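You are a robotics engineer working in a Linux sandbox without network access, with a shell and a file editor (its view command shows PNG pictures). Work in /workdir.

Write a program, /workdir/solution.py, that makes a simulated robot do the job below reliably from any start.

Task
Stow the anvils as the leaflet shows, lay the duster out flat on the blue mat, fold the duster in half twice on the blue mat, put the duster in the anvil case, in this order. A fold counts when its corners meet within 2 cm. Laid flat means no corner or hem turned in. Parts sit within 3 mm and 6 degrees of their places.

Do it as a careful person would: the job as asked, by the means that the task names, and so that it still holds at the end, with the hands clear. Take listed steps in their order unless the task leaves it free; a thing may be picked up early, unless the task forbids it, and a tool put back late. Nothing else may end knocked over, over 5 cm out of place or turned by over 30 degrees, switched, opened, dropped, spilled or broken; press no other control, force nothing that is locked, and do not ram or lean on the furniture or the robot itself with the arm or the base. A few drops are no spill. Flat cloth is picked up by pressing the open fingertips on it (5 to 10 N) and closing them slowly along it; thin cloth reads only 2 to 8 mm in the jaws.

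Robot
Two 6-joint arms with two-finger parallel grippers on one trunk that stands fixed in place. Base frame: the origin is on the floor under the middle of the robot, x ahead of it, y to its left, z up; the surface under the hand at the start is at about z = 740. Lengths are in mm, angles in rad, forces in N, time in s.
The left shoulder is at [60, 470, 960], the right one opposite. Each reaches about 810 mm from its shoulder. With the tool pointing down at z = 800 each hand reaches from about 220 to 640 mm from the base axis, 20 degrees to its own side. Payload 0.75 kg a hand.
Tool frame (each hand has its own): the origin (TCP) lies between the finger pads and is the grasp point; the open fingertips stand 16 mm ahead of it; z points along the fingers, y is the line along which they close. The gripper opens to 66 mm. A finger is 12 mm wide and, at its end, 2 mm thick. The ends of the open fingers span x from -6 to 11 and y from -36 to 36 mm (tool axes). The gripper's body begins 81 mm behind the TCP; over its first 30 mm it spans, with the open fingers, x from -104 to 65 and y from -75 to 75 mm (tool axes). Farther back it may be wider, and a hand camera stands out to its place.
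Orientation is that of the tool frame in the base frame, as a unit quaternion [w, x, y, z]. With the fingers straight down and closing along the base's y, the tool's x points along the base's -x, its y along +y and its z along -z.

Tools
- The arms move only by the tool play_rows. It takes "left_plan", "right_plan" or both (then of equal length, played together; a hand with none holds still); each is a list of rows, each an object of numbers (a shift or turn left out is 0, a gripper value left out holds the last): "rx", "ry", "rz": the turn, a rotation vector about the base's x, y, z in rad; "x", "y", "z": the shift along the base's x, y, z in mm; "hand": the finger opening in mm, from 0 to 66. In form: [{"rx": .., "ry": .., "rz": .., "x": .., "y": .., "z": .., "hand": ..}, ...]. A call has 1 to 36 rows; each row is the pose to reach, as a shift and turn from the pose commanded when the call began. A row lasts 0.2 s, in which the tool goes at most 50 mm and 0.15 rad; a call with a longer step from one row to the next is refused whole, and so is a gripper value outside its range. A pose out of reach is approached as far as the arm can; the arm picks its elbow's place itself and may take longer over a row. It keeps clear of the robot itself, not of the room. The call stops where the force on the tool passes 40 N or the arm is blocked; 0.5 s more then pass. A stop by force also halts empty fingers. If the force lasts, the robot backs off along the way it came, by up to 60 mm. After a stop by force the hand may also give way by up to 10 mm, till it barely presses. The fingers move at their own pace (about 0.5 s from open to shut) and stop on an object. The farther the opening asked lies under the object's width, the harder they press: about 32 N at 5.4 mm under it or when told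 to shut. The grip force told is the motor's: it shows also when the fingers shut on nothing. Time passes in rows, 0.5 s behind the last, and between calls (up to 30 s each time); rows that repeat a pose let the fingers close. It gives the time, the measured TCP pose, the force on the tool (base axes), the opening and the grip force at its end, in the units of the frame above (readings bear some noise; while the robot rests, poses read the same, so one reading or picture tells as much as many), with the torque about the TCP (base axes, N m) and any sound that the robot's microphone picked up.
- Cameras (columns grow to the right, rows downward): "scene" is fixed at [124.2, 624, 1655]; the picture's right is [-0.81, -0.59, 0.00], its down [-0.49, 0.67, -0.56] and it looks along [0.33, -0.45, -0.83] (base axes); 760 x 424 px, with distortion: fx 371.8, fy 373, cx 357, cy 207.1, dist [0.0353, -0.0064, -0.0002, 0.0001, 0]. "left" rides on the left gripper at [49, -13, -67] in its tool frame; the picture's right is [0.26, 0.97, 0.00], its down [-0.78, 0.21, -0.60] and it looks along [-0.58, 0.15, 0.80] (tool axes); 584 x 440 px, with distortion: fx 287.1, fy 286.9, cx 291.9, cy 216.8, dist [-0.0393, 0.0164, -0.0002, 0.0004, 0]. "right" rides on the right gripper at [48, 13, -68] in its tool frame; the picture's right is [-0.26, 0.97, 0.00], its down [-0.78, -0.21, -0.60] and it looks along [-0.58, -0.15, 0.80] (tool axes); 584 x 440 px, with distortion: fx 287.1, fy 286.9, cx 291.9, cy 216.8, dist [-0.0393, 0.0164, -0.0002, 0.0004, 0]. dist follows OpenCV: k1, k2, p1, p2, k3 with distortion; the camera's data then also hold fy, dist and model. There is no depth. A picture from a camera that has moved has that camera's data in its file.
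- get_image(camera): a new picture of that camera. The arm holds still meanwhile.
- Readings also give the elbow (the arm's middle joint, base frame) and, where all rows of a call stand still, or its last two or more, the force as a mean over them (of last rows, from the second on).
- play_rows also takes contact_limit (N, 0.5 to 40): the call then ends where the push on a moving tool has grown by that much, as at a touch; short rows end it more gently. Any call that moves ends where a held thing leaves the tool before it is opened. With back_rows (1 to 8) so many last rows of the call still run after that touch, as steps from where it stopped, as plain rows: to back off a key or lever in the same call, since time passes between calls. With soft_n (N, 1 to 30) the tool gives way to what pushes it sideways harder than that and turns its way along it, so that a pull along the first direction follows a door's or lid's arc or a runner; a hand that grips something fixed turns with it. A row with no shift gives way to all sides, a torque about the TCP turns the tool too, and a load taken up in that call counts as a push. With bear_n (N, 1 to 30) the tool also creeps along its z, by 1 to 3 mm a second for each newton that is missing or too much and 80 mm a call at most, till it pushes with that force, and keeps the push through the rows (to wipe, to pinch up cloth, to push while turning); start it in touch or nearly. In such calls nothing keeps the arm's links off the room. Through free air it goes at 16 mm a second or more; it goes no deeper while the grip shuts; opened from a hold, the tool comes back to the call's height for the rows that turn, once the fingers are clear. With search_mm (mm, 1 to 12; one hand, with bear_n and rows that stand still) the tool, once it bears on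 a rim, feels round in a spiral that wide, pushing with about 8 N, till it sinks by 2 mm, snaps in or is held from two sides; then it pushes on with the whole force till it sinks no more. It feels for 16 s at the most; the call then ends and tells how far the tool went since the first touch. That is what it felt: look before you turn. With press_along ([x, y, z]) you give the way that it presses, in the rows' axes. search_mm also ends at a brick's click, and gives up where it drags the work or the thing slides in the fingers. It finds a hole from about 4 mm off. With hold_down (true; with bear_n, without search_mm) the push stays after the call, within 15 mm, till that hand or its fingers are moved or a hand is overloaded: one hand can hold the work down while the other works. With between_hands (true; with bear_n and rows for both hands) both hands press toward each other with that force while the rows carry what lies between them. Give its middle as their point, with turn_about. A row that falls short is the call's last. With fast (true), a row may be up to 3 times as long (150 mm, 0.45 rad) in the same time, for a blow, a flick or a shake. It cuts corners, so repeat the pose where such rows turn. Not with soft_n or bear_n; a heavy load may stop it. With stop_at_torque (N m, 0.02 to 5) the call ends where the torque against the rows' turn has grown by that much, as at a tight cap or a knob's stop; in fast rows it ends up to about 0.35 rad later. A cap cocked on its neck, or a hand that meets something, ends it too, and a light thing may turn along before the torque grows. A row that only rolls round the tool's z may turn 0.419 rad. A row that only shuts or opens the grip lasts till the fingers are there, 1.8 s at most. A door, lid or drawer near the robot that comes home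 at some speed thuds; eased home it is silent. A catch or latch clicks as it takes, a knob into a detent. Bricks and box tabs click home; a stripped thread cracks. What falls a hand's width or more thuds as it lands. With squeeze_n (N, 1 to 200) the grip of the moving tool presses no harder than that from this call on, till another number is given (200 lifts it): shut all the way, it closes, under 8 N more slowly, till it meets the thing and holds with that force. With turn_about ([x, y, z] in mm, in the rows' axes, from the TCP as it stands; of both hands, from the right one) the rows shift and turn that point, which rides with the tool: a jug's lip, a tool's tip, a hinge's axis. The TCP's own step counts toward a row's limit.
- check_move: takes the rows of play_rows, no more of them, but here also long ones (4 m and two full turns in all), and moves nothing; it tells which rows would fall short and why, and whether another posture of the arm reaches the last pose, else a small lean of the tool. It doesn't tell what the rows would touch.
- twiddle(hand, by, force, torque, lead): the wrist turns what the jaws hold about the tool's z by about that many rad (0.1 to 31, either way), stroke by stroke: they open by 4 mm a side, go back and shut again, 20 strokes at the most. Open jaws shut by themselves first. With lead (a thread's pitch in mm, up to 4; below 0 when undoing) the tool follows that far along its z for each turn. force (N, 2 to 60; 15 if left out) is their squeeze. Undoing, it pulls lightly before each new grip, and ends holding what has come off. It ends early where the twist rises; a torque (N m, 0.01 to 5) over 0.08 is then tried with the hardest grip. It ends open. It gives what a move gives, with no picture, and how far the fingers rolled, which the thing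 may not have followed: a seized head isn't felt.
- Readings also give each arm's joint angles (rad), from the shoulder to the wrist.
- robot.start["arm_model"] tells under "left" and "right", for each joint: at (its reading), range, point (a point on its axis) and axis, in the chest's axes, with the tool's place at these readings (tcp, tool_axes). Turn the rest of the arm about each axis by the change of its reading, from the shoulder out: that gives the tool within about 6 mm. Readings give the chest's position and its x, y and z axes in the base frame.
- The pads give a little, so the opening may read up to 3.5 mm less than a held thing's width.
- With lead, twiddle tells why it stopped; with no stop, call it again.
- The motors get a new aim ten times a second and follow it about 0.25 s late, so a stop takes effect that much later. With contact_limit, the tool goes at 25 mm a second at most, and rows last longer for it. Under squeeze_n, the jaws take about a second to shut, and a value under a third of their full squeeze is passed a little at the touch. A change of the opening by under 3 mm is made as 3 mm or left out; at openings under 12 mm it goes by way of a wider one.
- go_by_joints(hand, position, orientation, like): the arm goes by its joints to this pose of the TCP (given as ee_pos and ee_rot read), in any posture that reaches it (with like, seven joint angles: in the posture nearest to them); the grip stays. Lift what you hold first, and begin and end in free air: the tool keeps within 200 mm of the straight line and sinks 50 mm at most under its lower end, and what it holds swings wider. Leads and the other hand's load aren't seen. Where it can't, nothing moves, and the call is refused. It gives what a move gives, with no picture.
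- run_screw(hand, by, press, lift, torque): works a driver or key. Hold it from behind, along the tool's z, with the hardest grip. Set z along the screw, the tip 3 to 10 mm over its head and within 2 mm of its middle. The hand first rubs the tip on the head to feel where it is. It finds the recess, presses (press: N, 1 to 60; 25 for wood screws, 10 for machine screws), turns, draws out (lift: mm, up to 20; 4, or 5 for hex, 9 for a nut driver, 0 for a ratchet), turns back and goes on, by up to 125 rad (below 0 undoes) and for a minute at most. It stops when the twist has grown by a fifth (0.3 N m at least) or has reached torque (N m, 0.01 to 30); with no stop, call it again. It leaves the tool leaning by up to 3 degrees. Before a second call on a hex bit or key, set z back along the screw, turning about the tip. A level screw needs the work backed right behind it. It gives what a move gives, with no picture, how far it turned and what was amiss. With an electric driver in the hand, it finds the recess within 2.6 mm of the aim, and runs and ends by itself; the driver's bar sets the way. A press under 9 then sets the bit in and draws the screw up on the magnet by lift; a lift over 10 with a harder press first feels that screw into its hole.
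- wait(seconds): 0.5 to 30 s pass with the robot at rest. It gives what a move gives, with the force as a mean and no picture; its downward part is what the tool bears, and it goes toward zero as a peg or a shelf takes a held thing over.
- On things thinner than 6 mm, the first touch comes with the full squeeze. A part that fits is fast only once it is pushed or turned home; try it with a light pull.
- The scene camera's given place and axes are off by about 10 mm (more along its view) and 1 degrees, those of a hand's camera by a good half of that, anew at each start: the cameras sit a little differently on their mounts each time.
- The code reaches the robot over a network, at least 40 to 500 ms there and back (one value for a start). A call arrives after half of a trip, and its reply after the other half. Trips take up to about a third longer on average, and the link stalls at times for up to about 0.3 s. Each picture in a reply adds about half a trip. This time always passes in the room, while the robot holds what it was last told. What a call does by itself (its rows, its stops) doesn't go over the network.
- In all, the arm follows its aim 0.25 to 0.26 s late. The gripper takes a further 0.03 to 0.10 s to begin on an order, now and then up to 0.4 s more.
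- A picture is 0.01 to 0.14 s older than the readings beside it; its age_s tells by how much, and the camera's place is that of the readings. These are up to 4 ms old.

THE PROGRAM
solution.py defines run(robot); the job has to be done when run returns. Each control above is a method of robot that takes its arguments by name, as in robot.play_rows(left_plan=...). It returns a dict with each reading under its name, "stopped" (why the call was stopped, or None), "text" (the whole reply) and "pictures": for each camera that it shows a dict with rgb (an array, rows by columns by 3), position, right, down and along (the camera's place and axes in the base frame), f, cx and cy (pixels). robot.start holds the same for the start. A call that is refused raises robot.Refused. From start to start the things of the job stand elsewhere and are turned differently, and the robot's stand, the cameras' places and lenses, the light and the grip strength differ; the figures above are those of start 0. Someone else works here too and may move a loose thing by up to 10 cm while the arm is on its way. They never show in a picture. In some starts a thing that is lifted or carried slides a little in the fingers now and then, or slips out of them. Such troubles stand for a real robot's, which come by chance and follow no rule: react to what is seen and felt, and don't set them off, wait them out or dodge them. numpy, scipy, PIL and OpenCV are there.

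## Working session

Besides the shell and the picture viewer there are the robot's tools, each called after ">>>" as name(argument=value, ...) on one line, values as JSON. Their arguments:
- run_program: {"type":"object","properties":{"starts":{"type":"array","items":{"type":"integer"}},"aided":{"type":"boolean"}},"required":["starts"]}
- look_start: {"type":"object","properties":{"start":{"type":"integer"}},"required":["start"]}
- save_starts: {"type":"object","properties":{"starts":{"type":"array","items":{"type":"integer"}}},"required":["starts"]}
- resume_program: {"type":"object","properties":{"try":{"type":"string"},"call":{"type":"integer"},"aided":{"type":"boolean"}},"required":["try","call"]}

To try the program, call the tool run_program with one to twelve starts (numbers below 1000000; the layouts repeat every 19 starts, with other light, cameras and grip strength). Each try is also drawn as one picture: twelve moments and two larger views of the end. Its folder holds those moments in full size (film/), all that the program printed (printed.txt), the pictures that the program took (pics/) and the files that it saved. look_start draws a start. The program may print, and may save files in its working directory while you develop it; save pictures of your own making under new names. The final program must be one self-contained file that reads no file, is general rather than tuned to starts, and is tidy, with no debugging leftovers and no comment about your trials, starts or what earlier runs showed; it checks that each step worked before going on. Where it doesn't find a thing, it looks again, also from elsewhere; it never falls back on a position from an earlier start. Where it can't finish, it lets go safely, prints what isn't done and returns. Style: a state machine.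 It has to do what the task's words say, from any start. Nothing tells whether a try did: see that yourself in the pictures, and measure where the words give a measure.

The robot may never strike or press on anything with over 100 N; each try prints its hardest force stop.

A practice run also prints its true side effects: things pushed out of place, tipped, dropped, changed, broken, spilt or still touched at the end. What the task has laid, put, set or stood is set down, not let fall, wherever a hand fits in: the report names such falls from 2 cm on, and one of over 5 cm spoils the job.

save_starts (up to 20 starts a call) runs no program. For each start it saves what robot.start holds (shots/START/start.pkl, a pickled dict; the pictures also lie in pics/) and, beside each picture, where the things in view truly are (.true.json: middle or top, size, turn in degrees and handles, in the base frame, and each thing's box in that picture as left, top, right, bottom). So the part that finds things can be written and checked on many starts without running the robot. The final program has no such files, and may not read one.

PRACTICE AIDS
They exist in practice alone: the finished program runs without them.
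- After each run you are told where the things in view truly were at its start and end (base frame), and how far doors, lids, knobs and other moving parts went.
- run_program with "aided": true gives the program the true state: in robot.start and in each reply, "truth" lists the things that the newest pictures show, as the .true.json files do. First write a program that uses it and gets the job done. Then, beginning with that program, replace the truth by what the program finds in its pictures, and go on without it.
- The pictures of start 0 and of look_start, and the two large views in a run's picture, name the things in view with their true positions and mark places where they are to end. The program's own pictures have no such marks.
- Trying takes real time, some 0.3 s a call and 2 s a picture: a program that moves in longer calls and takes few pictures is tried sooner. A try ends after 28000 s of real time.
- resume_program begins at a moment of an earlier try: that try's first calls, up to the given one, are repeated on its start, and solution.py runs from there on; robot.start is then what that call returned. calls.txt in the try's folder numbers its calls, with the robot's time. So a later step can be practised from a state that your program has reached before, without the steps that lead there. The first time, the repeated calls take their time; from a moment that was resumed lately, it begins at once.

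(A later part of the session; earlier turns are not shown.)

```bash
cd /workdir && cat src/20_view.py src/30_arm.py
```

```text
# ---------------------------------------------------------------- pictures


def sample(image, pixels, mode=cv2.INTER_LINEAR):
    """An image's values at a two-dimensional array of pixels."""
    pixels = np.clip(pixels, -999, 2999).astype(np.float32)
    return cv2.remap(image, pixels[..., 0], pixels[..., 1], mode)


def weights(misses, spread):
    """Least-squares weights that fade for outliers and allow for neighbours that err alike."""
    return 0.25 / spread**2 / (1 + (misses / (1.8 * spread)) ** 2) ** 2


class Edges:
    """Points on a model's edges, with the colour classes on their left and right."""

    def __init__(self):
        self.points = np.zeros((0, 3))
        self.ways = np.zeros((0, 3))
        self.inner = np.zeros(0, np.uint8)
        self.outer = np.zeros(0, np.uint8)

    def add(self, points, ways, inner, outer):
        self.points = np.vstack([self.points, points])
        self.ways = np.vstack([self.ways, np.broadcast_to(ways, points.shape)])
        self.inner = np.r_[self.inner, np.full(len(points), inner, np.uint8)]
        self.outer = np.r_[self.outer, np.full(len(points), outer, np.uint8)]

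    def add_line(self, start, end, inner, outer, step=8.0, margin=4.0):
        start, end = np.asarray(start, float), np.asarray(end, float)
        way = unit(end - start)
        count = int(length(end - start) / step)
        self.add(np.linspace(start + way * margin, end - way * margin, count), way, inner, outer)


class View:
    """An undistorted picture, its colours taken relative to the bench top's, and its camera."""

    def __init__(self, picture, white=None):
        self.focal = np.array([picture["f"], picture.get("fy", picture["f"])])
        self.centre = np.array([picture["cx"], picture["cy"]])
        self.size = np.array(picture["rgb"].shape[1::-1])
        lens = np.vstack([np.c_[np.diag(self.focal), self.centre], [0, 0, 1]])
        maps = cv2.initUndistortRectifyMap(
            lens, np.array(picture.get("dist", np.zeros(5))), None, lens, self.size, cv2.CV_32FC1
        )
        rgb = cv2.remap(picture["rgb"], *maps, cv2.INTER_LINEAR, borderMode=cv2.BORDER_REPLICATE)
        self.place = np.array(picture["position"], float)
        self.axes = turn(turn_of(np.c_[picture["right"], picture["down"], picture["along"]]))
        self.pixels = np.dstack(np.meshgrid(*map(np.arange, self.size))).astype(float)
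        self.fingers = np.zeros(rgb.shape[:2], bool)
        self.tool = None

        sharp = rgb.astype(np.float32) + 4
        soft = cv2.GaussianBlur(sharp, (0, 0), 1.0)
        self.white = self.bench_colour(soft) if white is None else white
        self.colour = sharp / self.white
        soft /= self.white
        self.red = red = np.log(soft[..., 0] / soft[..., 1])
        self.blue = blue = np.log(soft[..., 2] / soft[..., 1])
        self.light = light = soft.max(axis=2)
        self.classes = np.zeros(light.shape, np.uint8)
        for bit, mask in (
            (PALE, (abs(red) < 0.1) & (abs(blue) < 0.16) & (light > 0.45)),
            (BLUE, (red < -0.2) & (blue > 0.26) & (light > 0.35)),
            (WOOD, (red > 0.14) & (blue < -0.12) & (blue > -2.2 * red) & (light > 0.15)),
            (FELT, (red < -0.11) & (blue < 0.15) & (blue > -0.25) & (light > 0.15) & (light < 0.8)),
            (YELLOW, (blue < -0.3) & (blue < -2.4 * red) & (red > -0.1) & (light > 0.35)),
            (DARK, light < 0.36),
            (LIT, light >= 0.36),
        ):
            self.classes[mask] |= bit

    def bench_colour(self, rgb):
        """The colour of the palest large surface where the bench is."""
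        ground = self.ground(self.pixels, BENCH)
        near = (length(ground - at_height(self.place, BENCH)) < 450) & (ground[..., 0] < 700)
        colours = rgb[near] if near.sum() > 5000 else rgb.reshape(-1, 3)
        paleness = colours.min(axis=1)
        return np.median(colours[paleness > 0.8 * np.percentile(paleness, 97)], axis=0)

    def has(self, bits):
        return (self.classes & bits) > 0

    def project(self, points):
        own = (np.asarray(points, float) - self.place) @ self.axes
        pixels = own[..., :2] / np.maximum(own[..., 2:], 1.0) * self.focal + self.centre
        return np.where(own[..., 2:] > 15, pixels, -999.0)

    def ground(self, pixels, z):
        """Where the rays through pixels meet the level z."""
        flat = (np.asarray(pixels, float) - self.centre) / self.focal
        rays = flat @ self.axes[:, :2].T + self.axes[:, 2]
        return self.place + rays * (z - self.place[2]) / np.minimum(rays[..., 2:], -1e-3)

    def shows(self, pixels, margin=4):
        """Which pixels lie in the picture and off the fingers."""
        inside = ((pixels > margin) & (pixels < self.size - 1 - margin)).all(axis=-1)
        column, row = np.moveaxis(np.clip(pixels, 0, self.size - 1).round().astype(int), -1, 0)
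        return inside & ~self.fingers[row, column]

    def slopes(self, points, normals):
        """How far each point's pixel goes along its normal for a shift of the point."""
        own = (points - self.place) @ self.axes
        scaled = normals * self.focal / own[:, 2:]
        return np.c_[scaled, -(scaled * own[:, :2]).sum(axis=1) / own[:, 2]] @ self.axes.T

    def find(self, edges, reach):
        """Seek the edges across their way: which were found, their pixels and their normals."""
        pixels = self.project(edges.points)
        along = unit(self.project(edges.points + edges.ways) - pixels)
        normals = np.c_[-along[:, 1], along[:, 0]]
        steps = np.arange(-reach - 4, reach + 5)
        lines = pixels[:, None] + normals[:, None] * steps[:, None]
        classes = sample(self.classes, lines, cv2.INTER_NEAREST)
        colours = sample(self.colour, lines)

        def beside(values, by):
            return values[:, 4 + by : len(steps) - 4 + by]

        inner = beside(classes, -3) & edges.inner[:, None] > 0
        if reach <= 8:
            shade = beside(colours, -3)[..., 0] < 0.62 * beside(colours, 3)[..., 0]
            inner |= (edges.inner == 0)[:, None] & shade
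        outer = classes & edges.outer[:, None] > 0
        change = unit(beside(colours, 3) - beside(colours, -3))
        steepness = ((beside(colours, 1) - beside(colours, -1)) * change).sum(axis=2)
        fits = inner & beside(outer, 3) & beside(outer, 4) & self.shows(beside(lines, 0))
        steepness[~fits] = 0
        best = steepness.argmax(axis=1)
        each = np.arange(len(best))
        window = colours[each[:, None], best[:, None] + np.arange(1, 8)]
        rise = np.maximum(np.diff((window * change[each, best][:, None]).sum(axis=2)), 0) ** 2
        shift = best - reach + rise @ np.arange(-2.5, 3) / (rise.sum(axis=1) + 1e-9)
        found = steepness[each, best] > 0.02
        return found, (pixels + normals * shift[:, None])[found], normals[found]

    def misses(self, points, pixels, normals):
        """Misses of found edges, their slopes by the points and by the camera's shift and turn."""
        slopes = self.slopes(points, normals)
        misses = ((pixels - self.project(points)) * normals).sum(axis=1)
        return misses, slopes, -np.c_[slopes, np.cross(points - self.place, slopes)]


def finger_edges(gap):
    """The outline of the fingers as their camera sees it, in the tool frame."""
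    edges = Edges()
    for sign in (-1, 1):
        for line in (
            [(-17.0, 4.25, -30.0), (-1.0, 0.0, 16.0)],
            [(-1.0, 0.0, 16.0), (9.0, 0.0, 15.9)],
            [(8.8, 2.0, 16.0), (16.3, 16.9, -20.0)],
        ):
            ends = ((np.array(line) + [0, gap / 2, 0]) * [1, sign, 1])[::-sign]
            edges.add_line(*ends, DARK, LIT, step=1.5, margin=2.0)
    return edges


def finger_mask(view, gap):
    """The pixels that the fingers hide."""
    corners = np.array(
        [(-1, 0, 16), (9, 0, 16), (9, 2, 16), (-1, 2, 16), (-38, 10, -90), (19.5, 23, -35),
         (19.5, 4.7, -35), (-38, 45, -90), (12, 45, -60)], float
    )  # fmt: skip
    place, axes = view.tool
    mask = np.zeros(view.light.shape, np.uint8)
    for sign in (-1, 1):
        pixels = view.project(((corners + [0, gap / 2, 0]) * [1, sign, 1]) @ axes.T + place)
        pixels = pixels[pixels[:, 0] != -999]
        cv2.fillConvexPoly(mask, cv2.convexHull(pixels.round().astype(np.int32)), 1)
    return cv2.dilate(mask, np.ones((9, 9), np.uint8)) > 0


def sides_of(front, back, half):
    corners = [(front, -half), (back, -half), (back, half), (front, half)]
    return list(zip(corners, corners[1:] + corners[:1]))


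def faces(side, eye):
    """Whether a rectangle's side turns its outside to the eye."""
    (x0, y0), (x1, y1) = side
    return (y1 - y0) * (eye[0] - x0) > (x1 - x0) * (eye[1] - y0)


def mat_edges(eye):
    """The mat's outline as seen from the eye, both in the mat's frame."""
    edges = Edges()
    for side in sides_of(-MAT_HALF, MAT_HALF, MAT_HALF):
        z = BENCH if faces(side, eye) else MAT_TOP
        edges.add_line((*side[0], z), (*side[1], z), BLUE, PALE)
    return edges


def case_edges(eye, holes):
    """The outlines of the case, its felt and its empty holes, in the case's frame."""
    edges = Edges()
    tray = sides_of(-CASE_BACK, BLOCK_FRONT, CASE_HALF)
    block = sides_of(BLOCK_FRONT, CASE_BACK, CASE_HALF)
    for sides, top in ((tray[:1] + tray[2:], WALL_TOP), (block[:3], BLOCK_TOP)):
        for side in sides:
            z = BENCH if faces(side, eye) else top
            edges.add_line((*side[0], z), (*side[1], z), WOOD, PALE | BLUE)
    rim = sides_of(CASE_WALL - CASE_BACK, BLOCK_FRONT, CASE_HALF - CASE_WALL)
    felt = sides_of(CASE_WALL - CASE_BACK + 1.3, BLOCK_FRONT - 2.4, CASE_HALF - CASE_WALL - 1.2)
    for side, low, top in zip(rim, felt, (WALL_TOP, BLOCK_TOP, WALL_TOP, WALL_TOP)):
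        side, z = (side, top) if faces(side, eye) else (low, FELT_TOP)
        edges.add_line((*side[0], z), (*side[1], z), FELT, WOOD)
    ring = np.array([toward(angle) for angle in np.arange(20) * np.pi / 10])
    for name in holes:
        centre = (HOLE_X, HOLE_Y[name], BLOCK_TOP - 1)
        edges.add(centre + ring * HOLE_RADIUS, np.cross(UP, ring), 0, WOOD)
    return edges


def locate(views, parts):
    """The rough x, y and yaw of a thing made of coloured boxes, and how well it matches.

    Each part is a colour class, a height and the box's front, back and half width.
    """
    cell = 6.0
    grid = np.dstack(np.meshgrid(np.arange(-600, 600, cell), np.arange(-600, 600, cell), [0.0]))
    best = (0.0, None)
    for yaw in np.arange(-30, 31, 5) * DEG:
        ground = to_base((450, 100, yaw), grid)
        score = (ground[..., 0] > 300) * (1 - 0.15 * abs(yaw))
        for bit, z, front, back, half in parts:
            votes = np.zeros(grid.shape[:2], np.float32)
            for view in views:
                seen = sample(view.classes, view.project(ground + UP * z), cv2.INTER_NEAREST)
                votes += 1.0 * (seen & bit > 0) - 1.0 * (seen & ((PALE | BLUE | WOOD) & ~bit) > 0)
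            box = (round((back - front) / cell), round(2 * half / cell))
            votes = np.roll(cv2.blur(votes, box), -round((front + back) / 2 / cell), axis=1)
            score *= np.maximum(votes, 0) ** (1 / len(parts))
        if score.max() > best[0]:
            best = (score.max(), np.r_[ground.reshape(-1, 3)[score.argmax(), :2], yaw])
    return best[1], best[0]


# ---------------------------------------------------------------- the arms


class Arm:
    """One arm's kinematics, as read and as it truly is."""

    JOINTS = [0, 1, 3, 4, 5, 6]
    # Spread of the errors: joint zeros, tool shift and turn, base shift and turn, two links.
    SPREAD = np.r_[
        0.01, 0.01, 0.01, 0.045, 0.045, 0.05, [1.0] * 3, [0.005] * 3,
        6.0, 4.0, 4.0, 0.006, 0.008, 0.01, 0.8, 0.8,
    ]  # fmt: skip
    # How far each joint gives under gravity (rad per N m), and how far friction makes it trail.
    SAG = np.array([0.0, 2.75, 2.5, 25.0, 8.0, 0.0]) * 1e-3
    DRAG = np.array([3.0, 2.7, 8.0, 3.0, 3.5, 3.0]) * 1e-3
    DRAG_BY_LOAD = np.array([0.0, 1.67, 0.0, 0.0, 0.0, 0.0]) * 1e-3

    def __init__(self, side, start, errors):
        model = start["arm_model"][side]
        chest = np.round(start["chest position"])
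        self.side = side
        self.errors = errors
        self.zero = np.array(model["at"])[self.JOINTS]
        self.limits = np.array(model["range"])[self.JOINTS]
        self.pivots = np.array(model["point"])[self.JOINTS] + chest
        self.axles = unit(np.array(model["axis"])[self.JOINTS])
        self.tcp = np.array(model["tcp"]) + chest
        self.tool = turn(turn_of(np.array(model["tool_axes"]).T))
        self.shoulder = self.pivots[1]
        self.read(start)
        self.lose_aim()

    def read(self, reply):
        self.joints = np.array(reply[self.side + "_joint angles"])[self.JOINTS]
        self.force = np.array(reply[self.side + "_force"])
        self.gap = reply[self.side + "_finger_gap"]

    def lose_aim(self):
        """Take the measured pose for the commanded one, as the robot does after a stop."""
        self.goal = self.joints.copy()
        self.way = np.zeros(6)
        self.trim = np.zeros(6)
        self.press = 0.0
        self.aim = self.chain(self.joints)[:2]
        self.aim_known = False

    def chain(self, joints):
        """The tool's place and axes and each joint's pivot and axle, without errors."""
        axes, shift, pivots, axles = np.eye(3), np.zeros(3), [], []
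        for pivot, axle, angle in zip(self.pivots, self.axles, joints - self.zero):
            pivots.append(axes @ pivot + shift)
            axles.append(axes @ axle)
            axes = axes @ turn(axle * angle)
            shift = pivots[-1] - axes @ pivot
        return axes @ self.tcp + shift, axes @ self.tool, np.array(pivots), np.array(axles)

    def true_chain(self, joints):
        errors = self.errors
        place, axes, pivots, axles = self.chain(joints + errors[:6])
        links = unit(pivots[[2, 4]] - pivots[[1, 2]])
        place = place + errors[18:20] @ links + axes @ errors[6:9]
        lean = turn(errors[15:18])
        shift = self.shoulder + errors[12:15] - lean @ self.shoulder
        axes = lean @ axes @ turn(errors[9:12])
        return lean @ place + shift, axes, pivots @ lean.T + shift, axles @ lean.T

    def pose(self, joints=None):
        """Where the tool truly is, at the present or at given readings."""
        return self.true_chain(self.joints if joints is None else joints)[:2]

    def tip(self):
        place, axes = self.pose()
        return place + axes @ TIP

    def error_slopes(self, point):
        """How each error shifts a point that rides on the tool, and turns the tool."""
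        place, axes, pivots, axles = self.true_chain(self.joints)

        def about(ways, centre):
            return np.c_[np.cross(ways, point - centre), ways]

        def along(ways):
            return np.c_[ways, np.zeros_like(ways)]

        links = unit(pivots[[2, 4]] - pivots[[1, 2]])
        return np.vstack(
            [about(axles, pivots), along(axes.T), about(axes.T, place), along(np.eye(3)),
             about(np.eye(3), self.shoulder), along(links)]
        ).T  # fmt: skip

    def bearing(self, point):
        return heading(np.asarray(point)[:2] - self.shoulder[:2])

    def distance(self, point):
        return length(np.asarray(point)[:2] - self.shoulder[:2])

    def solve(self, place, axes, seed=None):
        """The readings at which the tool truly has this pose, or None if it is out of reach."""
        if seed is None:
            swing = self.bearing(place)
            roll = wrap(heading(np.cross(axes[:, 1], UP)) - swing)
            sign = self.axles[0, 2]
            seed = [sign * swing, 0.4, 1.5, 0.0, 1.1, -sign * roll]
        joints = np.array(seed, float)
        for _ in range(40):
            here, now, pivots, axles = self.true_chain(joints)
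            miss = np.r_[place - here, 250 * turn_of(axes @ now.T)]
            if length(miss) < 0.03:
                return joints
            slopes = np.c_[np.cross(axles, here - pivots), 250 * axles]
            step = np.linalg.solve(slopes @ slopes.T + 20 * np.eye(6), slopes @ miss)
            joints += step * min(1.0, 0.35 / abs(step).max())
            joints = np.clip(joints, self.limits[:, 0] + 0.06, self.limits[:, 1] - 0.06)
        return None

    @staticmethod
    def at_ease(joints):
        """Whether a posture keeps clear of the stretched elbow and the straight wrist."""
        return joints is not None and joints[2] > 0.55 and joints[4] > 0.25 and abs(joints[3]) < 2.2

    def gravity(self, joints, support=0.0):
        """The torque on each joint, in N m, of the arm's weight and a support under the tips."""
        place, axes, pivots, axles = self.chain(joints)
        centres = np.array(
            [pivots[1], 0.3 * pivots[1] + 0.7 * pivots[2], pivots[2:4].mean(axis=0),
             pivots[3:5].mean(axis=0), pivots[4:6].mean(axis=0), place - axes @ [12, 0, 105]]
        )  # fmt: skip
        pull = -9.81e-3 * np.array([0.0, 0.8, 0.33, 0.41, 0.12, 0.6])
        levers = np.array([pull[j:] @ (centres[j:] - pivots[j]) for j in range(6)])
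        levers += 1e-3 * support * (place + axes @ TIP - pivots)
        return (np.cross(levers, UP) * axles).sum(axis=1)

    def command(self, joints):
        """Make these readings the goal; the pose to command leads it by sag and friction."""
        self.way = np.clip(self.way + (joints - self.goal) / 0.001, -1, 1)
        self.goal = joints
        load = self.gravity(joints, self.press)
        lead = (self.DRAG + self.DRAG_BY_LOAD * abs(load)) * self.way - self.SAG * load
        return self.chain(joints + lead + self.trim)[:2]


class Calibration:
    """Learns the arms' errors and the places of mat and case from the edges in each picture."""

    def __init__(self, start):
        size = len(Arm.SPREAD)
        self.state = np.zeros(2 * size + 6)
        self.part = {"left": slice(0, size), "right": slice(size, 2 * size)}
        self.part.update(mat=slice(2 * size, 2 * size + 3), case=slice(2 * size + 3, None))
        self.spread = np.diag(np.r_[Arm.SPREAD, Arm.SPREAD, np.ones(6)] ** 2)
        self.arms = {side: Arm(side, start, self.state[self.part[side]]) for side in SIDES}
        self.mat = self.state[self.part["mat"]]
        self.case = self.state[self.part["case"]]
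        self.empty_holes = list(HOLE_Y)
        self.mounts = {}

    def set_place(self, name, place):
        """Begin anew with a rough place of the mat or the case."""
        part = self.part[name]
        self.state[part] = place
        self.spread[part, :] = self.spread[:, part] = 0
        self.spread[part, part] = np.diag([20.0, 20.0, 0.06]) ** 2

    def fit_mount(self, side, view):
        """Find how the camera sits on its gripper, from the open fingers in its picture."""
        arm = self.arms[side]
        tcp, axes = arm.chain(arm.joints)[:2]
        told = view.place, view.axes
        place = view.place = axes.T @ (view.place - tcp)
        axes = view.axes = axes.T @ view.axes
        prior = np.diag(np.r_[[5.0] * 3, [0.007] * 3] ** -2.0)
        edges = finger_edges(arm.gap)
        for reach, spread in ((60, 20), (25, 6), (10, 2), (4, 0.8), (3, 0.5)):
            found, pixels, normals = view.find(edges, reach)
            for _ in range(5):
                misses, _, slopes = view.misses(edges.points[found], pixels, normals)
                weighted = slopes.T * weights(misses, spread)
                off = np.r_[view.place - place, turn_of(view.axes @ axes.T)]
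                step = np.linalg.solve(weighted @ slopes + prior, weighted @ misses - prior @ off)
                view.place, view.axes = view.place + step[:3], turn(step[3:]) @ view.axes
        share = (abs(misses) < 0.7).sum() / len(found)
        if side not in self.mounts or share > self.mounts[side][2]:
            self.mounts[side] = (view.place, view.axes, share)
        view.place, view.axes = told

    def set_camera(self, side, view, slack=np.zeros(6)):
        """Give a view its camera's and its tool's true pose."""
        offset, mount, _ = self.mounts[side]
        place, axes = self.arms[side].pose()
        view.place = place + axes @ offset + slack[:3]
        axes = turn(slack[3:]) @ axes
        view.axes = axes @ mount
        view.tool = (view.place - axes @ offset, axes)

    def landmarks(self, view):
        """The edges of mat and case in the base frame, by the name of the thing."""
        for name, place in (("mat", self.mat), ("case", self.case)):
            eye = to_own(place, view.place)
            edges = mat_edges(eye) if name == "mat" else case_edges(eye, self.empty_holes)
            own = edges.points
            edges.points, edges.ways = to_base(place, own), to_base((0, 0, place[2]), edges.ways)
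            yield name, own, edges

    def update(self, side, view):
        """Fit the state to a picture, coarse to fine; returns how many edge points match."""
        arm, size = self.arms[side], len(self.state)
        self.set_camera(side, view)
        view.fingers |= finger_mask(view, arm.gap)
        before = np.r_[self.state, np.zeros(6)]
        spread = np.diag(np.r_[np.zeros(size), [0.5] * 3, [0.0015] * 3] ** 2)
        spread[:size, :size] = self.spread
        spread[self.part[side], self.part[side]] += np.diag(0.01 * Arm.SPREAD) ** 2
        prior = np.linalg.inv(spread)
        slack = np.zeros(6)
        for reach, blur in ((50, 14), (25, 5), (8, 2), (4, 0.8), (3, 0.6)):
            matches = []
            for name, own, edges in self.landmarks(view):
                found, pixels, normals = view.find(edges, reach)
                matches.append((self.part[name], own[found], pixels, normals))
            for _ in range(4):
                rows, misses = [], []
                by_errors = arm.error_slopes(view.place)
                for part, own, pixels, normals in matches:
                    place = self.state[part]
                    points = to_base(place, own)
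                    miss, by_point, by_camera = view.misses(points, pixels, normals)
                    row = np.zeros((len(miss), size))
                    row[:, self.part[side]] = by_camera @ by_errors
                    swing = np.cross(points - at_height(place, 0), by_point)[:, 2]
                    row[:, part] = np.c_[by_point[:, :2], swing]
                    rows.append(np.c_[row, by_camera])
                    misses.append(miss)
                rows, misses = np.vstack(rows), np.concatenate(misses)
                weighted = rows.T * weights(misses, blur)
                sureness = weighted @ rows + prior
                off = np.r_[self.state, slack] - before
                step = np.linalg.solve(sureness, weighted @ misses - prior @ off)
                self.state += step[:size]
                slack += step[size:]
                self.set_camera(side, view, slack)
        matched = int((abs(misses) < 1.0).sum())
        if matched >= 25:
            self.spread = np.linalg.inv(sureness)[:size, :size]
        else:
            self.state[:] = before[:size]
            self.set_camera(side, view)
        return matched
```

```bash
cd /workdir && cat src/40_rig.py dev/setup.py dev/cl.py dev/rec.py
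```

```text
class Rig:
    """Moves the hands to true poses and takes calibrated pictures."""

    def __init__(self, robot):
        self.robot = robot
        self.calibration = Calibration(robot.start)
        self.arms = self.calibration.arms
        self.white = {}

    def picture(self, camera):
        view = View(self.robot.get_image(camera=camera)["pictures"][camera], self.white.get(camera))
        self.white[camera] = view.white
        return view

    def look(self, arm):
        view = self.picture(arm.side)
        view.matched = self.calibration.update(arm.side, view)
        return view

    def take(self, reply):
        for arm in self.arms.values():
            arm.read(reply)
        return reply

    def wait(self, seconds):
        self.take(self.robot.wait(seconds=seconds))

    def play(self, paths, gaps=None, **options):
        """Play equally long lists of joint readings, by arm; returns whether they ran through."""
        steps, last = [], {arm: arm.aim for arm in paths}
        for index, readings in enumerate(zip(*paths.values())):
            aims = {arm: arm.command(joints) for arm, joints in zip(paths, readings)}
            parts = 1 + int(max(rows_between(last[arm], aims[arm], 48, 0.145) for arm in paths))
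            for share in np.arange(1, parts + 1) / parts:
                poses = {arm: between(last[arm], aims[arm], share) for arm in paths}
                steps.append((poses, gaps[index] if np.ndim(gaps) else gaps))
            last = aims
        for first in range(0, len(steps), 36):
            plans = {arm.side + "_plan": [] for arm in paths}
            for poses, gap in steps[first : first + 36]:
                for arm, (place, axes) in poses.items():
                    change = np.r_[place - arm.aim[0], turn_of(axes @ arm.aim[1].T)]
                    row = dict(zip(("x", "y", "z", "rx", "ry", "rz"), change.tolist()))
                    if gap is not None:
                        row["hand"] = float(gap)
                    plans[arm.side + "_plan"].append(row)
            reply = self.take(self.robot.play_rows(**plans, **options))
            if reply["stopped"] or "out of reach" in reply["text"]:
                for arm in paths:
                    arm.lose_aim()
                return False
            for arm in paths:
                arm.aim = poses[arm]
        return True

    @staticmethod
    def shares(rows):
        """How much of a move is done after each row: steady, then easing to a stop."""
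        steps = np.r_[np.ones(max(0, int(np.ceil(rows - 1.0)))), 0.65, 0.3, 0.1]
        return np.cumsum(steps) / steps.sum()

    def swing(self, goals, gap=None):
        """Go to joint readings, by arm, with all joints turning evenly."""
        rows = 0.0
        for arm, joints in goals.items():
            poses = [arm.pose(stage) for stage in np.linspace(arm.goal, joints, 9)]
            rows = max(rows, *(8 * rows_between(*pair, 38, 0.12) for pair in zip(poses, poses[1:])))
        shares = np.r_[0.3 / max(rows, 1.0) * 0.6, self.shares(rows)]
        paths = {arm: arm.goal + np.outer(shares, goals[arm] - arm.goal) for arm in goals}
        return self.play(paths, gap)

    def line(self, goals, gap=None, step=20.0, **options):
        """Go straight to true poses, by arm, by at most step a row."""
        starts = {arm: arm.pose(arm.goal) for arm in goals}
        shares = self.shares(max(rows_between(starts[arm], goals[arm], step, 0.08) for arm in goals))
        poses = {arm: [between(starts[arm], goals[arm], share) for share in shares] for arm in goals}
        return self.follow(poses, gap, **options)

    def follow(self, poses, gaps=None, **options):
        """Play equally long lists of true poses, by arm."""
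        paths = {}
        for arm in poses:
            path = [arm.goal]
            for pose in poses[arm]:
                path.append(arm.solve(*pose, seed=path[-1]))
                if path[-1] is None:
                    raise GiveUp(f"a pose is out of the {arm.side} arm's reach")
            paths[arm] = path[1:]
        return self.play(paths, gaps, **options)

    def settle(self, goals, within=1.5, tries=2):
        """Work off what the joints still lack of true poses close by."""
        for _ in range(tries):
            paths = {}
            for arm, (place, axes) in goals.items():
                joints = arm.solve(place, axes, seed=arm.goal)
                if joints is None or length(arm.pose()[0] - place) < within:
                    continue
                arm.trim += 0.6 * np.clip(arm.goal - arm.joints, -0.02, 0.02)
                lack = joints - arm.joints
                arm.way = np.where(abs(lack) > 0.001, np.sign(lack), arm.way)
                arm.goal = joints
                paths[arm] = [joints]
            if not paths or not self.play(paths):
                break

    def grip(self, arms, gaps, **options):
        """Move only the fingers, one opening a row."""
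        return self.play({arm: [arm.goal] * len(gaps) for arm in arms}, gaps, **options)

    def take_aim(self, arm, joints):
        """Go to readings in free air by an absolute command, so that the command is known."""
        arm.trim[:] = 0
        place, axes = arm.command(joints)
        reply = self.robot.go_by_joints(
            hand=arm.side,
            position=place.tolist(),
            orientation=np.roll(Rotation.from_matrix(axes).as_quat(), 1).tolist(),
            like=np.insert(joints, 2, 0.0).tolist(),
        )
        arm.aim, arm.aim_known = (place, axes), True
        if self.take(reply)["stopped"]:
            arm.lose_aim()



def setup(robot):
    rig = Rig(robot); cal = rig.calibration
    views = []
    for c in ('left', 'right', 'scene'):
        v = View(robot.start['pictures'][c]); rig.white[c] = v.white; views.append(v)
        if c != 'scene': cal.fit_mount(c, v)
    mat, s1 = locate(views, [(BLUE, MAT_TOP, -MAT_HALF, MAT_HALF, MAT_HALF)])
    case, s2 = locate(views, [(FELT, FELT_TOP, -130, 56, 95), (WOOD, BLOCK_TOP, BLOCK_FRONT, CASE_BACK, CASE_HALF)])
    note('rough', mat * [1, 1, 57], s1, case * [1, 1, 57], s2, [m[2] for m in cal.mounts.values()])
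    cal.set_place('mat', mat); cal.set_place('case', case)
    for c, v in zip(SIDES, views): note(c, cal.update(c, v), cal.mat * [1, 1, 57], cal.case * [1, 1, 57])
    return rig

import os
def begin(robot, resume=None):
    """dev: fresh start or resume from a saved calibration"""
    global rig, cal, L, R, TM
    if resume:
        rig = Rig(type('X', (), {'start': resume['start']})); rig.robot = robot; cal = rig.calibration
        cal.state[:] = resume['state']; cal.spread = resume['spread']; cal.mounts = resume['mounts']; rig.white = resume['white']; cal.empty_holes = resume['holes']
        rig.wait(0.5)
        for s, d in resume['arms'].items():
            for k, v in d.items(): setattr(rig.arms[s], k, v)
        robot.keep(resume['start']); robot.keep(robot.last); robot.extra.update(start=resume['start'], white=resume['white'])
        L, R = rig.arms['left'], rig.arms['right']
    else:
        rig = setup(robot); cal = rig.calibration
        L, R = rig.arms['left'], rig.arms['right']
        for arm in (L, R):
            rig.take_aim(arm, arm.solve(np.array([330, cal.mat[1] * 0.5 + 230 * np.sign(arm.shoulder[1]), 1100.]), tool_axes(-0.4 * np.sign(arm.shoulder[1]), -0.2))); rig.look(arm)
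        for arm in (L, R):
            home = arm.goal; sg = np.sign(arm.shoulder[1])
            p = np.array([450, cal.mat[1] * 0.3 + 120 * sg, 920.])
            rig.swing({arm: arm.solve(p, tool_axes(-0.1 * sg, 0.15))}); rig.look(arm)
            rig.swing({arm: home})
    TM = np.array([*robot.things['blue mat']['top'][:2], 0])
def mine(p): return to_base(cal.mat, np.array(p, float) - TM)
def duster(tag=''):
    t = REC.things['duster']; C = mine(t['own_corners'])
    note('[%d]' % REC.n(), tag, 'duster', C.round().astype(int).tolist(), t['top_z'], t['lies_open'], 'gaps', L.gap, R.gap, {k: v for k, v in t.items() if k not in ('name', 'centre', 'own_corners', 'top_z', 'lies_open', 'box', 'corners')})
    return C
def tip_pose(point, axes): return np.asarray(point, float) + UP * 5 * abs(axes[2, 0]) - axes @ TIP, axes
def least_tilt(arm, point, yaw):
    for tilt in np.arange(0, 61, 3) * DEG:
        q = arm.solve(*tip_pose(point, tool_axes(yaw, tilt)))
        if arm.at_ease(q) and q[2] > 0.65: return tilt
    raise GiveUp(f'reach {arm.side} {point} {yaw}')
def park(arms):
    rig.swing({a: a.solve(np.array([300, cal.mat[1] * 0.5 + 260 * np.sign(a.shoulder[1]), 1050.]), tool_axes(-0.85 * np.sign(a.shoulder[1]), -0.05)) for a in arms}, gap=OPEN)
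def shots(tag):
    park((L, R)); rig.look(L); rig.look(R); return duster(tag)
def pinch(H, opening=40, press=5, above=50, z0=2):
    """H: arm -> [point, yaw, tilt]"""
    P = lambda z: {a: tip_pose(h[0] + UP * z, lean_axes(*h[1:])) for a, h in H.items()}
    for a, g in P(above + 40).items():
        if not a.aim_known: rig.swing({a: a.solve(*g)}); rig.take_aim(a, a.solve(*g))
    rig.swing({a: a.solve(*g) for a, g in P(above).items()}, gap=opening)
    for a in H: a.press = 2
    rig.line(P(z0), step=10)
    for k in range(5):
        weak = [a for a in H if a.force[2] - 3.5 < press - 1]
        if not weak: break
        for a in weak: a.press += press - (a.force[2] - 3.5)
        rig.follow({a: [P(z0 - k - 1)[a]] for a in weak})
    T = {a: (a.tip(), a.force[2], a.press) for a in H}; t = REC.last['clock']
    ok = rig.grip(H, [0, 0])
    for a in H: a.press = 0; note('   pinch', a.side, 'tilt %.0f' % np.degrees(np.hypot(*H[a][2:])), 'err', T[a][0] - H[a][0], 'f %.1f ff %.1f' % T[a][1:], 'slid', a.tip() - T[a][0], 'f', a.force[2], 't %.1f' % (REC.last['clock'] - t), 'GAP', a.gap)
    return [a for a in H if a.gap < 0.8 or not ok]
def carry(H, *stages, step=20):
    poses = {a: [] for a in H}
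    pts = {a: np.array([np.r_[h[a][0], (list(h[a][1:]) + [0])[:3]] for h in (H,) + stages]) for a in H}
    d = np.max([np.maximum(length(np.diff(p[:, :3], axis=0)) / step, length(np.diff(p[:, 3:], axis=0)) / 0.09) for p in pts.values()], axis=0)
    s = np.r_[0, np.cumsum(d)]
    for t in rig.shares(s[-1]) * s[-1]:
        for a in H:
            x = np.array([np.interp(t, s, pts[a][:, k]) for k in range(6)]); poses[a].append(tip_pose(x[:3], lean_axes(*x[3:])))
    rig.follow(poses)
    return stages[-1]
def moved(H, d): return {a: [h[0] + np.array(d, float), *h[1:]] for a, h in H.items()}
def release(H, opening=40, away=(0, 0, 60)):
    rig.grip(H, [opening])
    carry(H, moved(H, away))
def inset(C, i, d): return at_height(C[i] + unit(unit((C[i - 1] - C[i]) * [1, 1, 0]) + unit((C[(i + 1) % 4] - C[i]) * [1, 1, 0])) * d, MAT_TOP)
def lean_axes(yaw, lx, ly): return turn([ly, -lx, 0]) @ tool_axes(yaw)
def hold(a, p, yaw, level=False):
    b = a.bearing(p); way = toward(b + wrap(yaw - b, np.pi) * level)[:2]
    for tilt in np.arange(0, 49, 3) * DEG:
        q = a.solve(*tip_pose(p, lean_axes(yaw, *way * tilt)))
        if a.at_ease(q) and q[2] > 0.65: return [np.array(p, float), yaw, *way * tilt]
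    raise GiveUp(f'reach {a.side} {p} {yaw}')
def flat(v): return unit(np.asarray(v, float) * [1, 1, 0])
def hem(a, C, i, j, bite=8, side=13):
    """grip the hem from corner i to corner j, close to i"""
    e = flat(C[j] - C[i]); n = np.cross(UP, e); n *= np.sign(n @ (C.mean(0) - C[i]))
    p = C[i] + bite * n + side * e; p[2] = MAT_TOP - 2 * (p[1] < cal.mat[1] - 200); b = a.bearing(p)
    return hold(a, p, b + wrap(heading(e) - b, np.pi), True)
def corners(): return mine(REC.things['duster']['own_corners'])
def grab(fn, opening=40):
    H = {}; todo = list(fn)
    for k in range(3):
        for a in todo: H[a] = fn[a](corners())
        todo = pinch({a: H[a] for a in todo}, opening + 8 * k)
        if not todo: return H
        for a in todo: rig.picture(a.side)
        release({a: H[a] for a in todo})
    raise GiveUp('pinch')
def overview(tag, c):
    a, b = (L, R) if c > 0 else (R, L); sg = np.sign(a.shoulder[1])
    park((b,)); rig.swing({a: a.solve(np.array([300, c + 10 * sg, 1070.]), tool_axes(-0.26 * sg, -0.1))}, gap=OPEN); rig.look(a)
    return duster(tag)
def closeup(a, p, h=170):
    sg = np.sign(a.shoulder[1]); g = hold(a, at_height(p, MAT_TOP + h) - (45, 0, 0), -0.26 * sg)
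    rig.swing({a: a.solve(*tip_pose(g[0], lean_axes(*g[1:])))}, gap=OPEN); rig.look(a)
def toe_pose(point, n, axes, gap):
    """pose with the outer finger's tip at point; n points into the cloth"""
    y = axes[:, 1] * np.sign(axes[:, 1] @ n)
    return tip_pose(point + y * gap / 2 + UP * 2 * abs(y[2]), axes)
def scoop_axes(a, p, n, lam, gap):
    b = a.bearing(p); yaw = b + wrap(heading(n) + np.pi / 2 - b, np.pi)
    for tilt in np.arange(0, 40, 3) * DEG:
        f = lambda l, tilt=tilt: turn(np.cross(n, UP) * l) @ tool_axes(yaw, tilt)
        qs = [a.solve(*toe_pose(p + d * n + UP * z, n, f(l), gap)) for l in lam for d, z in ((0, 0), (0, 60))]
        if all(a.at_ease(q) and q[2] > 0.65 for q in qs): return f
    raise GiveUp(f'reach {a.side} {p}')
def scoop(G, lam=(6, 12), opening=36, push=12, rows=4, press=5, first=0):
    """G: arm -> (toe point, n)"""
    lam = np.array(lam) * DEG; F = {a: scoop_axes(a, p, n, lam, opening) for a, (p, n) in G.items()}
    P = lambda a, z, s=0, d=0: toe_pose(G[a][0] + UP * z + G[a][1] * (push * s + d), G[a][1], F[a](lam[0] + (lam[1] - lam[0]) * s), opening * (1 - s))
    for a in G:
        if not a.aim_known: rig.swing({a: a.solve(*P(a, 80))}); rig.take_aim(a, a.solve(*P(a, 80)))
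    rig.swing({a: a.solve(*P(a, 50)) for a in G}, gap=opening)
    for a in G: a.press = 2
    Z = {a: 1 for a in G}
    rig.line({a: P(a, 1) for a in G}, step=10)
    for k in range(5):
        weak = [a for a in G if a.force[2] - 3.5 < press - 1]
        if not weak: break
        for a in weak: a.press += press - (a.force[2] - 3.5); Z[a] -= 1
        rig.follow({a: [P(a, Z[a])] for a in weak})
    T = {a: (a.pose()[0] - P(a, 0)[0], a.force[2], a.press) for a in G}; t = REC.last['clock']
    S = [(0, d) for d in np.arange(5, first + 1, 5)] + [(s, first) for s in np.r_[np.arange(1, rows + 1) / rows, 1, 1]]
    ok = rig.follow({a: [P(a, Z[a], *s) for s in S] for a in G}, [opening * (1 - s[0]) for s in S])
    for a in G: a.press = 0; note('   pinch', a.side, 'err', T[a][0], 'f %.1f ff %.1f' % T[a][1:], 'end', a.pose()[0] - P(a, 0, 1, first)[0], 'f', a.force[2], 't %.1f' % (REC.last['clock'] - t), 'GAP', a.gap)
    return [a for a in G if a.gap < 0.8 or not ok]
def shift(arms, d, **k): return rig.line({a: (a.pose(a.goal)[0] + d, a.pose(a.goal)[1]) for a in arms}, **k)


import pickle, time, traceback
np.set_printoptions(suppress=True, linewidth=200, precision=1)
TRACE = open('trace.txt', 'w')
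def note(*a): print(*a, file=TRACE, flush=True)
class Recorder:
    def __init__(s, robot):
        s._r = robot; s.start = robot.start; s.Refused = robot.Refused; s.last = robot.start
        s.log = [('start', s.pack(robot.start), {})]; s.extra = {}; s.things = {}; s.keep(robot.start)
    def keep(s, r):
        for t in r.get('truth') or []: s.things[t['name']] = t
    def pack(s, r):
        r = dict(r)
        r['pictures'] = {c: {**p, 'rgb': cv2.imencode('.png', p['rgb'])[1]} for c, p in r.get('pictures', {}).items()}
        return r
    def __getattr__(s, name):
        def call(**kw):
            r = getattr(s._r, name)(**kw); s.last = r; s.keep(r)
            s.log.append((name, s.pack(r), kw))
            odd = [l for l in r['text'].split('\n') if not l.startswith(('left_', 'right_', 'chest', 'clock', 'taken', 'stops so far')) and 'joints allow' not in l]
            if odd or r['stopped']: note('  [%d]' % (len(s.log) - 1), name, r['stopped'] or odd)
            return r
        return call
    def n(s): return len(s.log) - 1
    def save(s):
        pickle.dump(s.log, open('log.pkl', 'wb')); pickle.dump(s.extra, open('extra.pkl', 'wb'))
REC = None
_update = Calibration.update
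def _update2(self, side, view, *a, **k):
    m = _update(self, side, view, *a, **k)
    REC.extra[REC.n()] = dict(side=side, place=view.place, axes=view.axes, tool=view.tool, white=view.white, gap=self.arms[side].gap, matched=m,
                              state=self.state.copy(), spread=self.spread.copy(), mounts=dict(self.mounts), joints=self.arms[side].joints.copy(), holes=list(self.empty_holes),
                              arms={s: dict(aim=a.aim, goal=a.goal.copy(), way=a.way.copy(), trim=a.trim.copy(), aim_known=a.aim_known) for s, a in self.arms.items()})
    return m
Calibration.update = _update2
def run(robot):
    global REC
    REC = Recorder(robot); t = time.time()
    try: main(REC)
    except Exception: note(traceback.format_exc()); print(traceback.format_exc()[-150:])
    finally: REC.save(); print('real %.0f s, cpu %.0f s' % (time.time() - t, time.process_time()))
```

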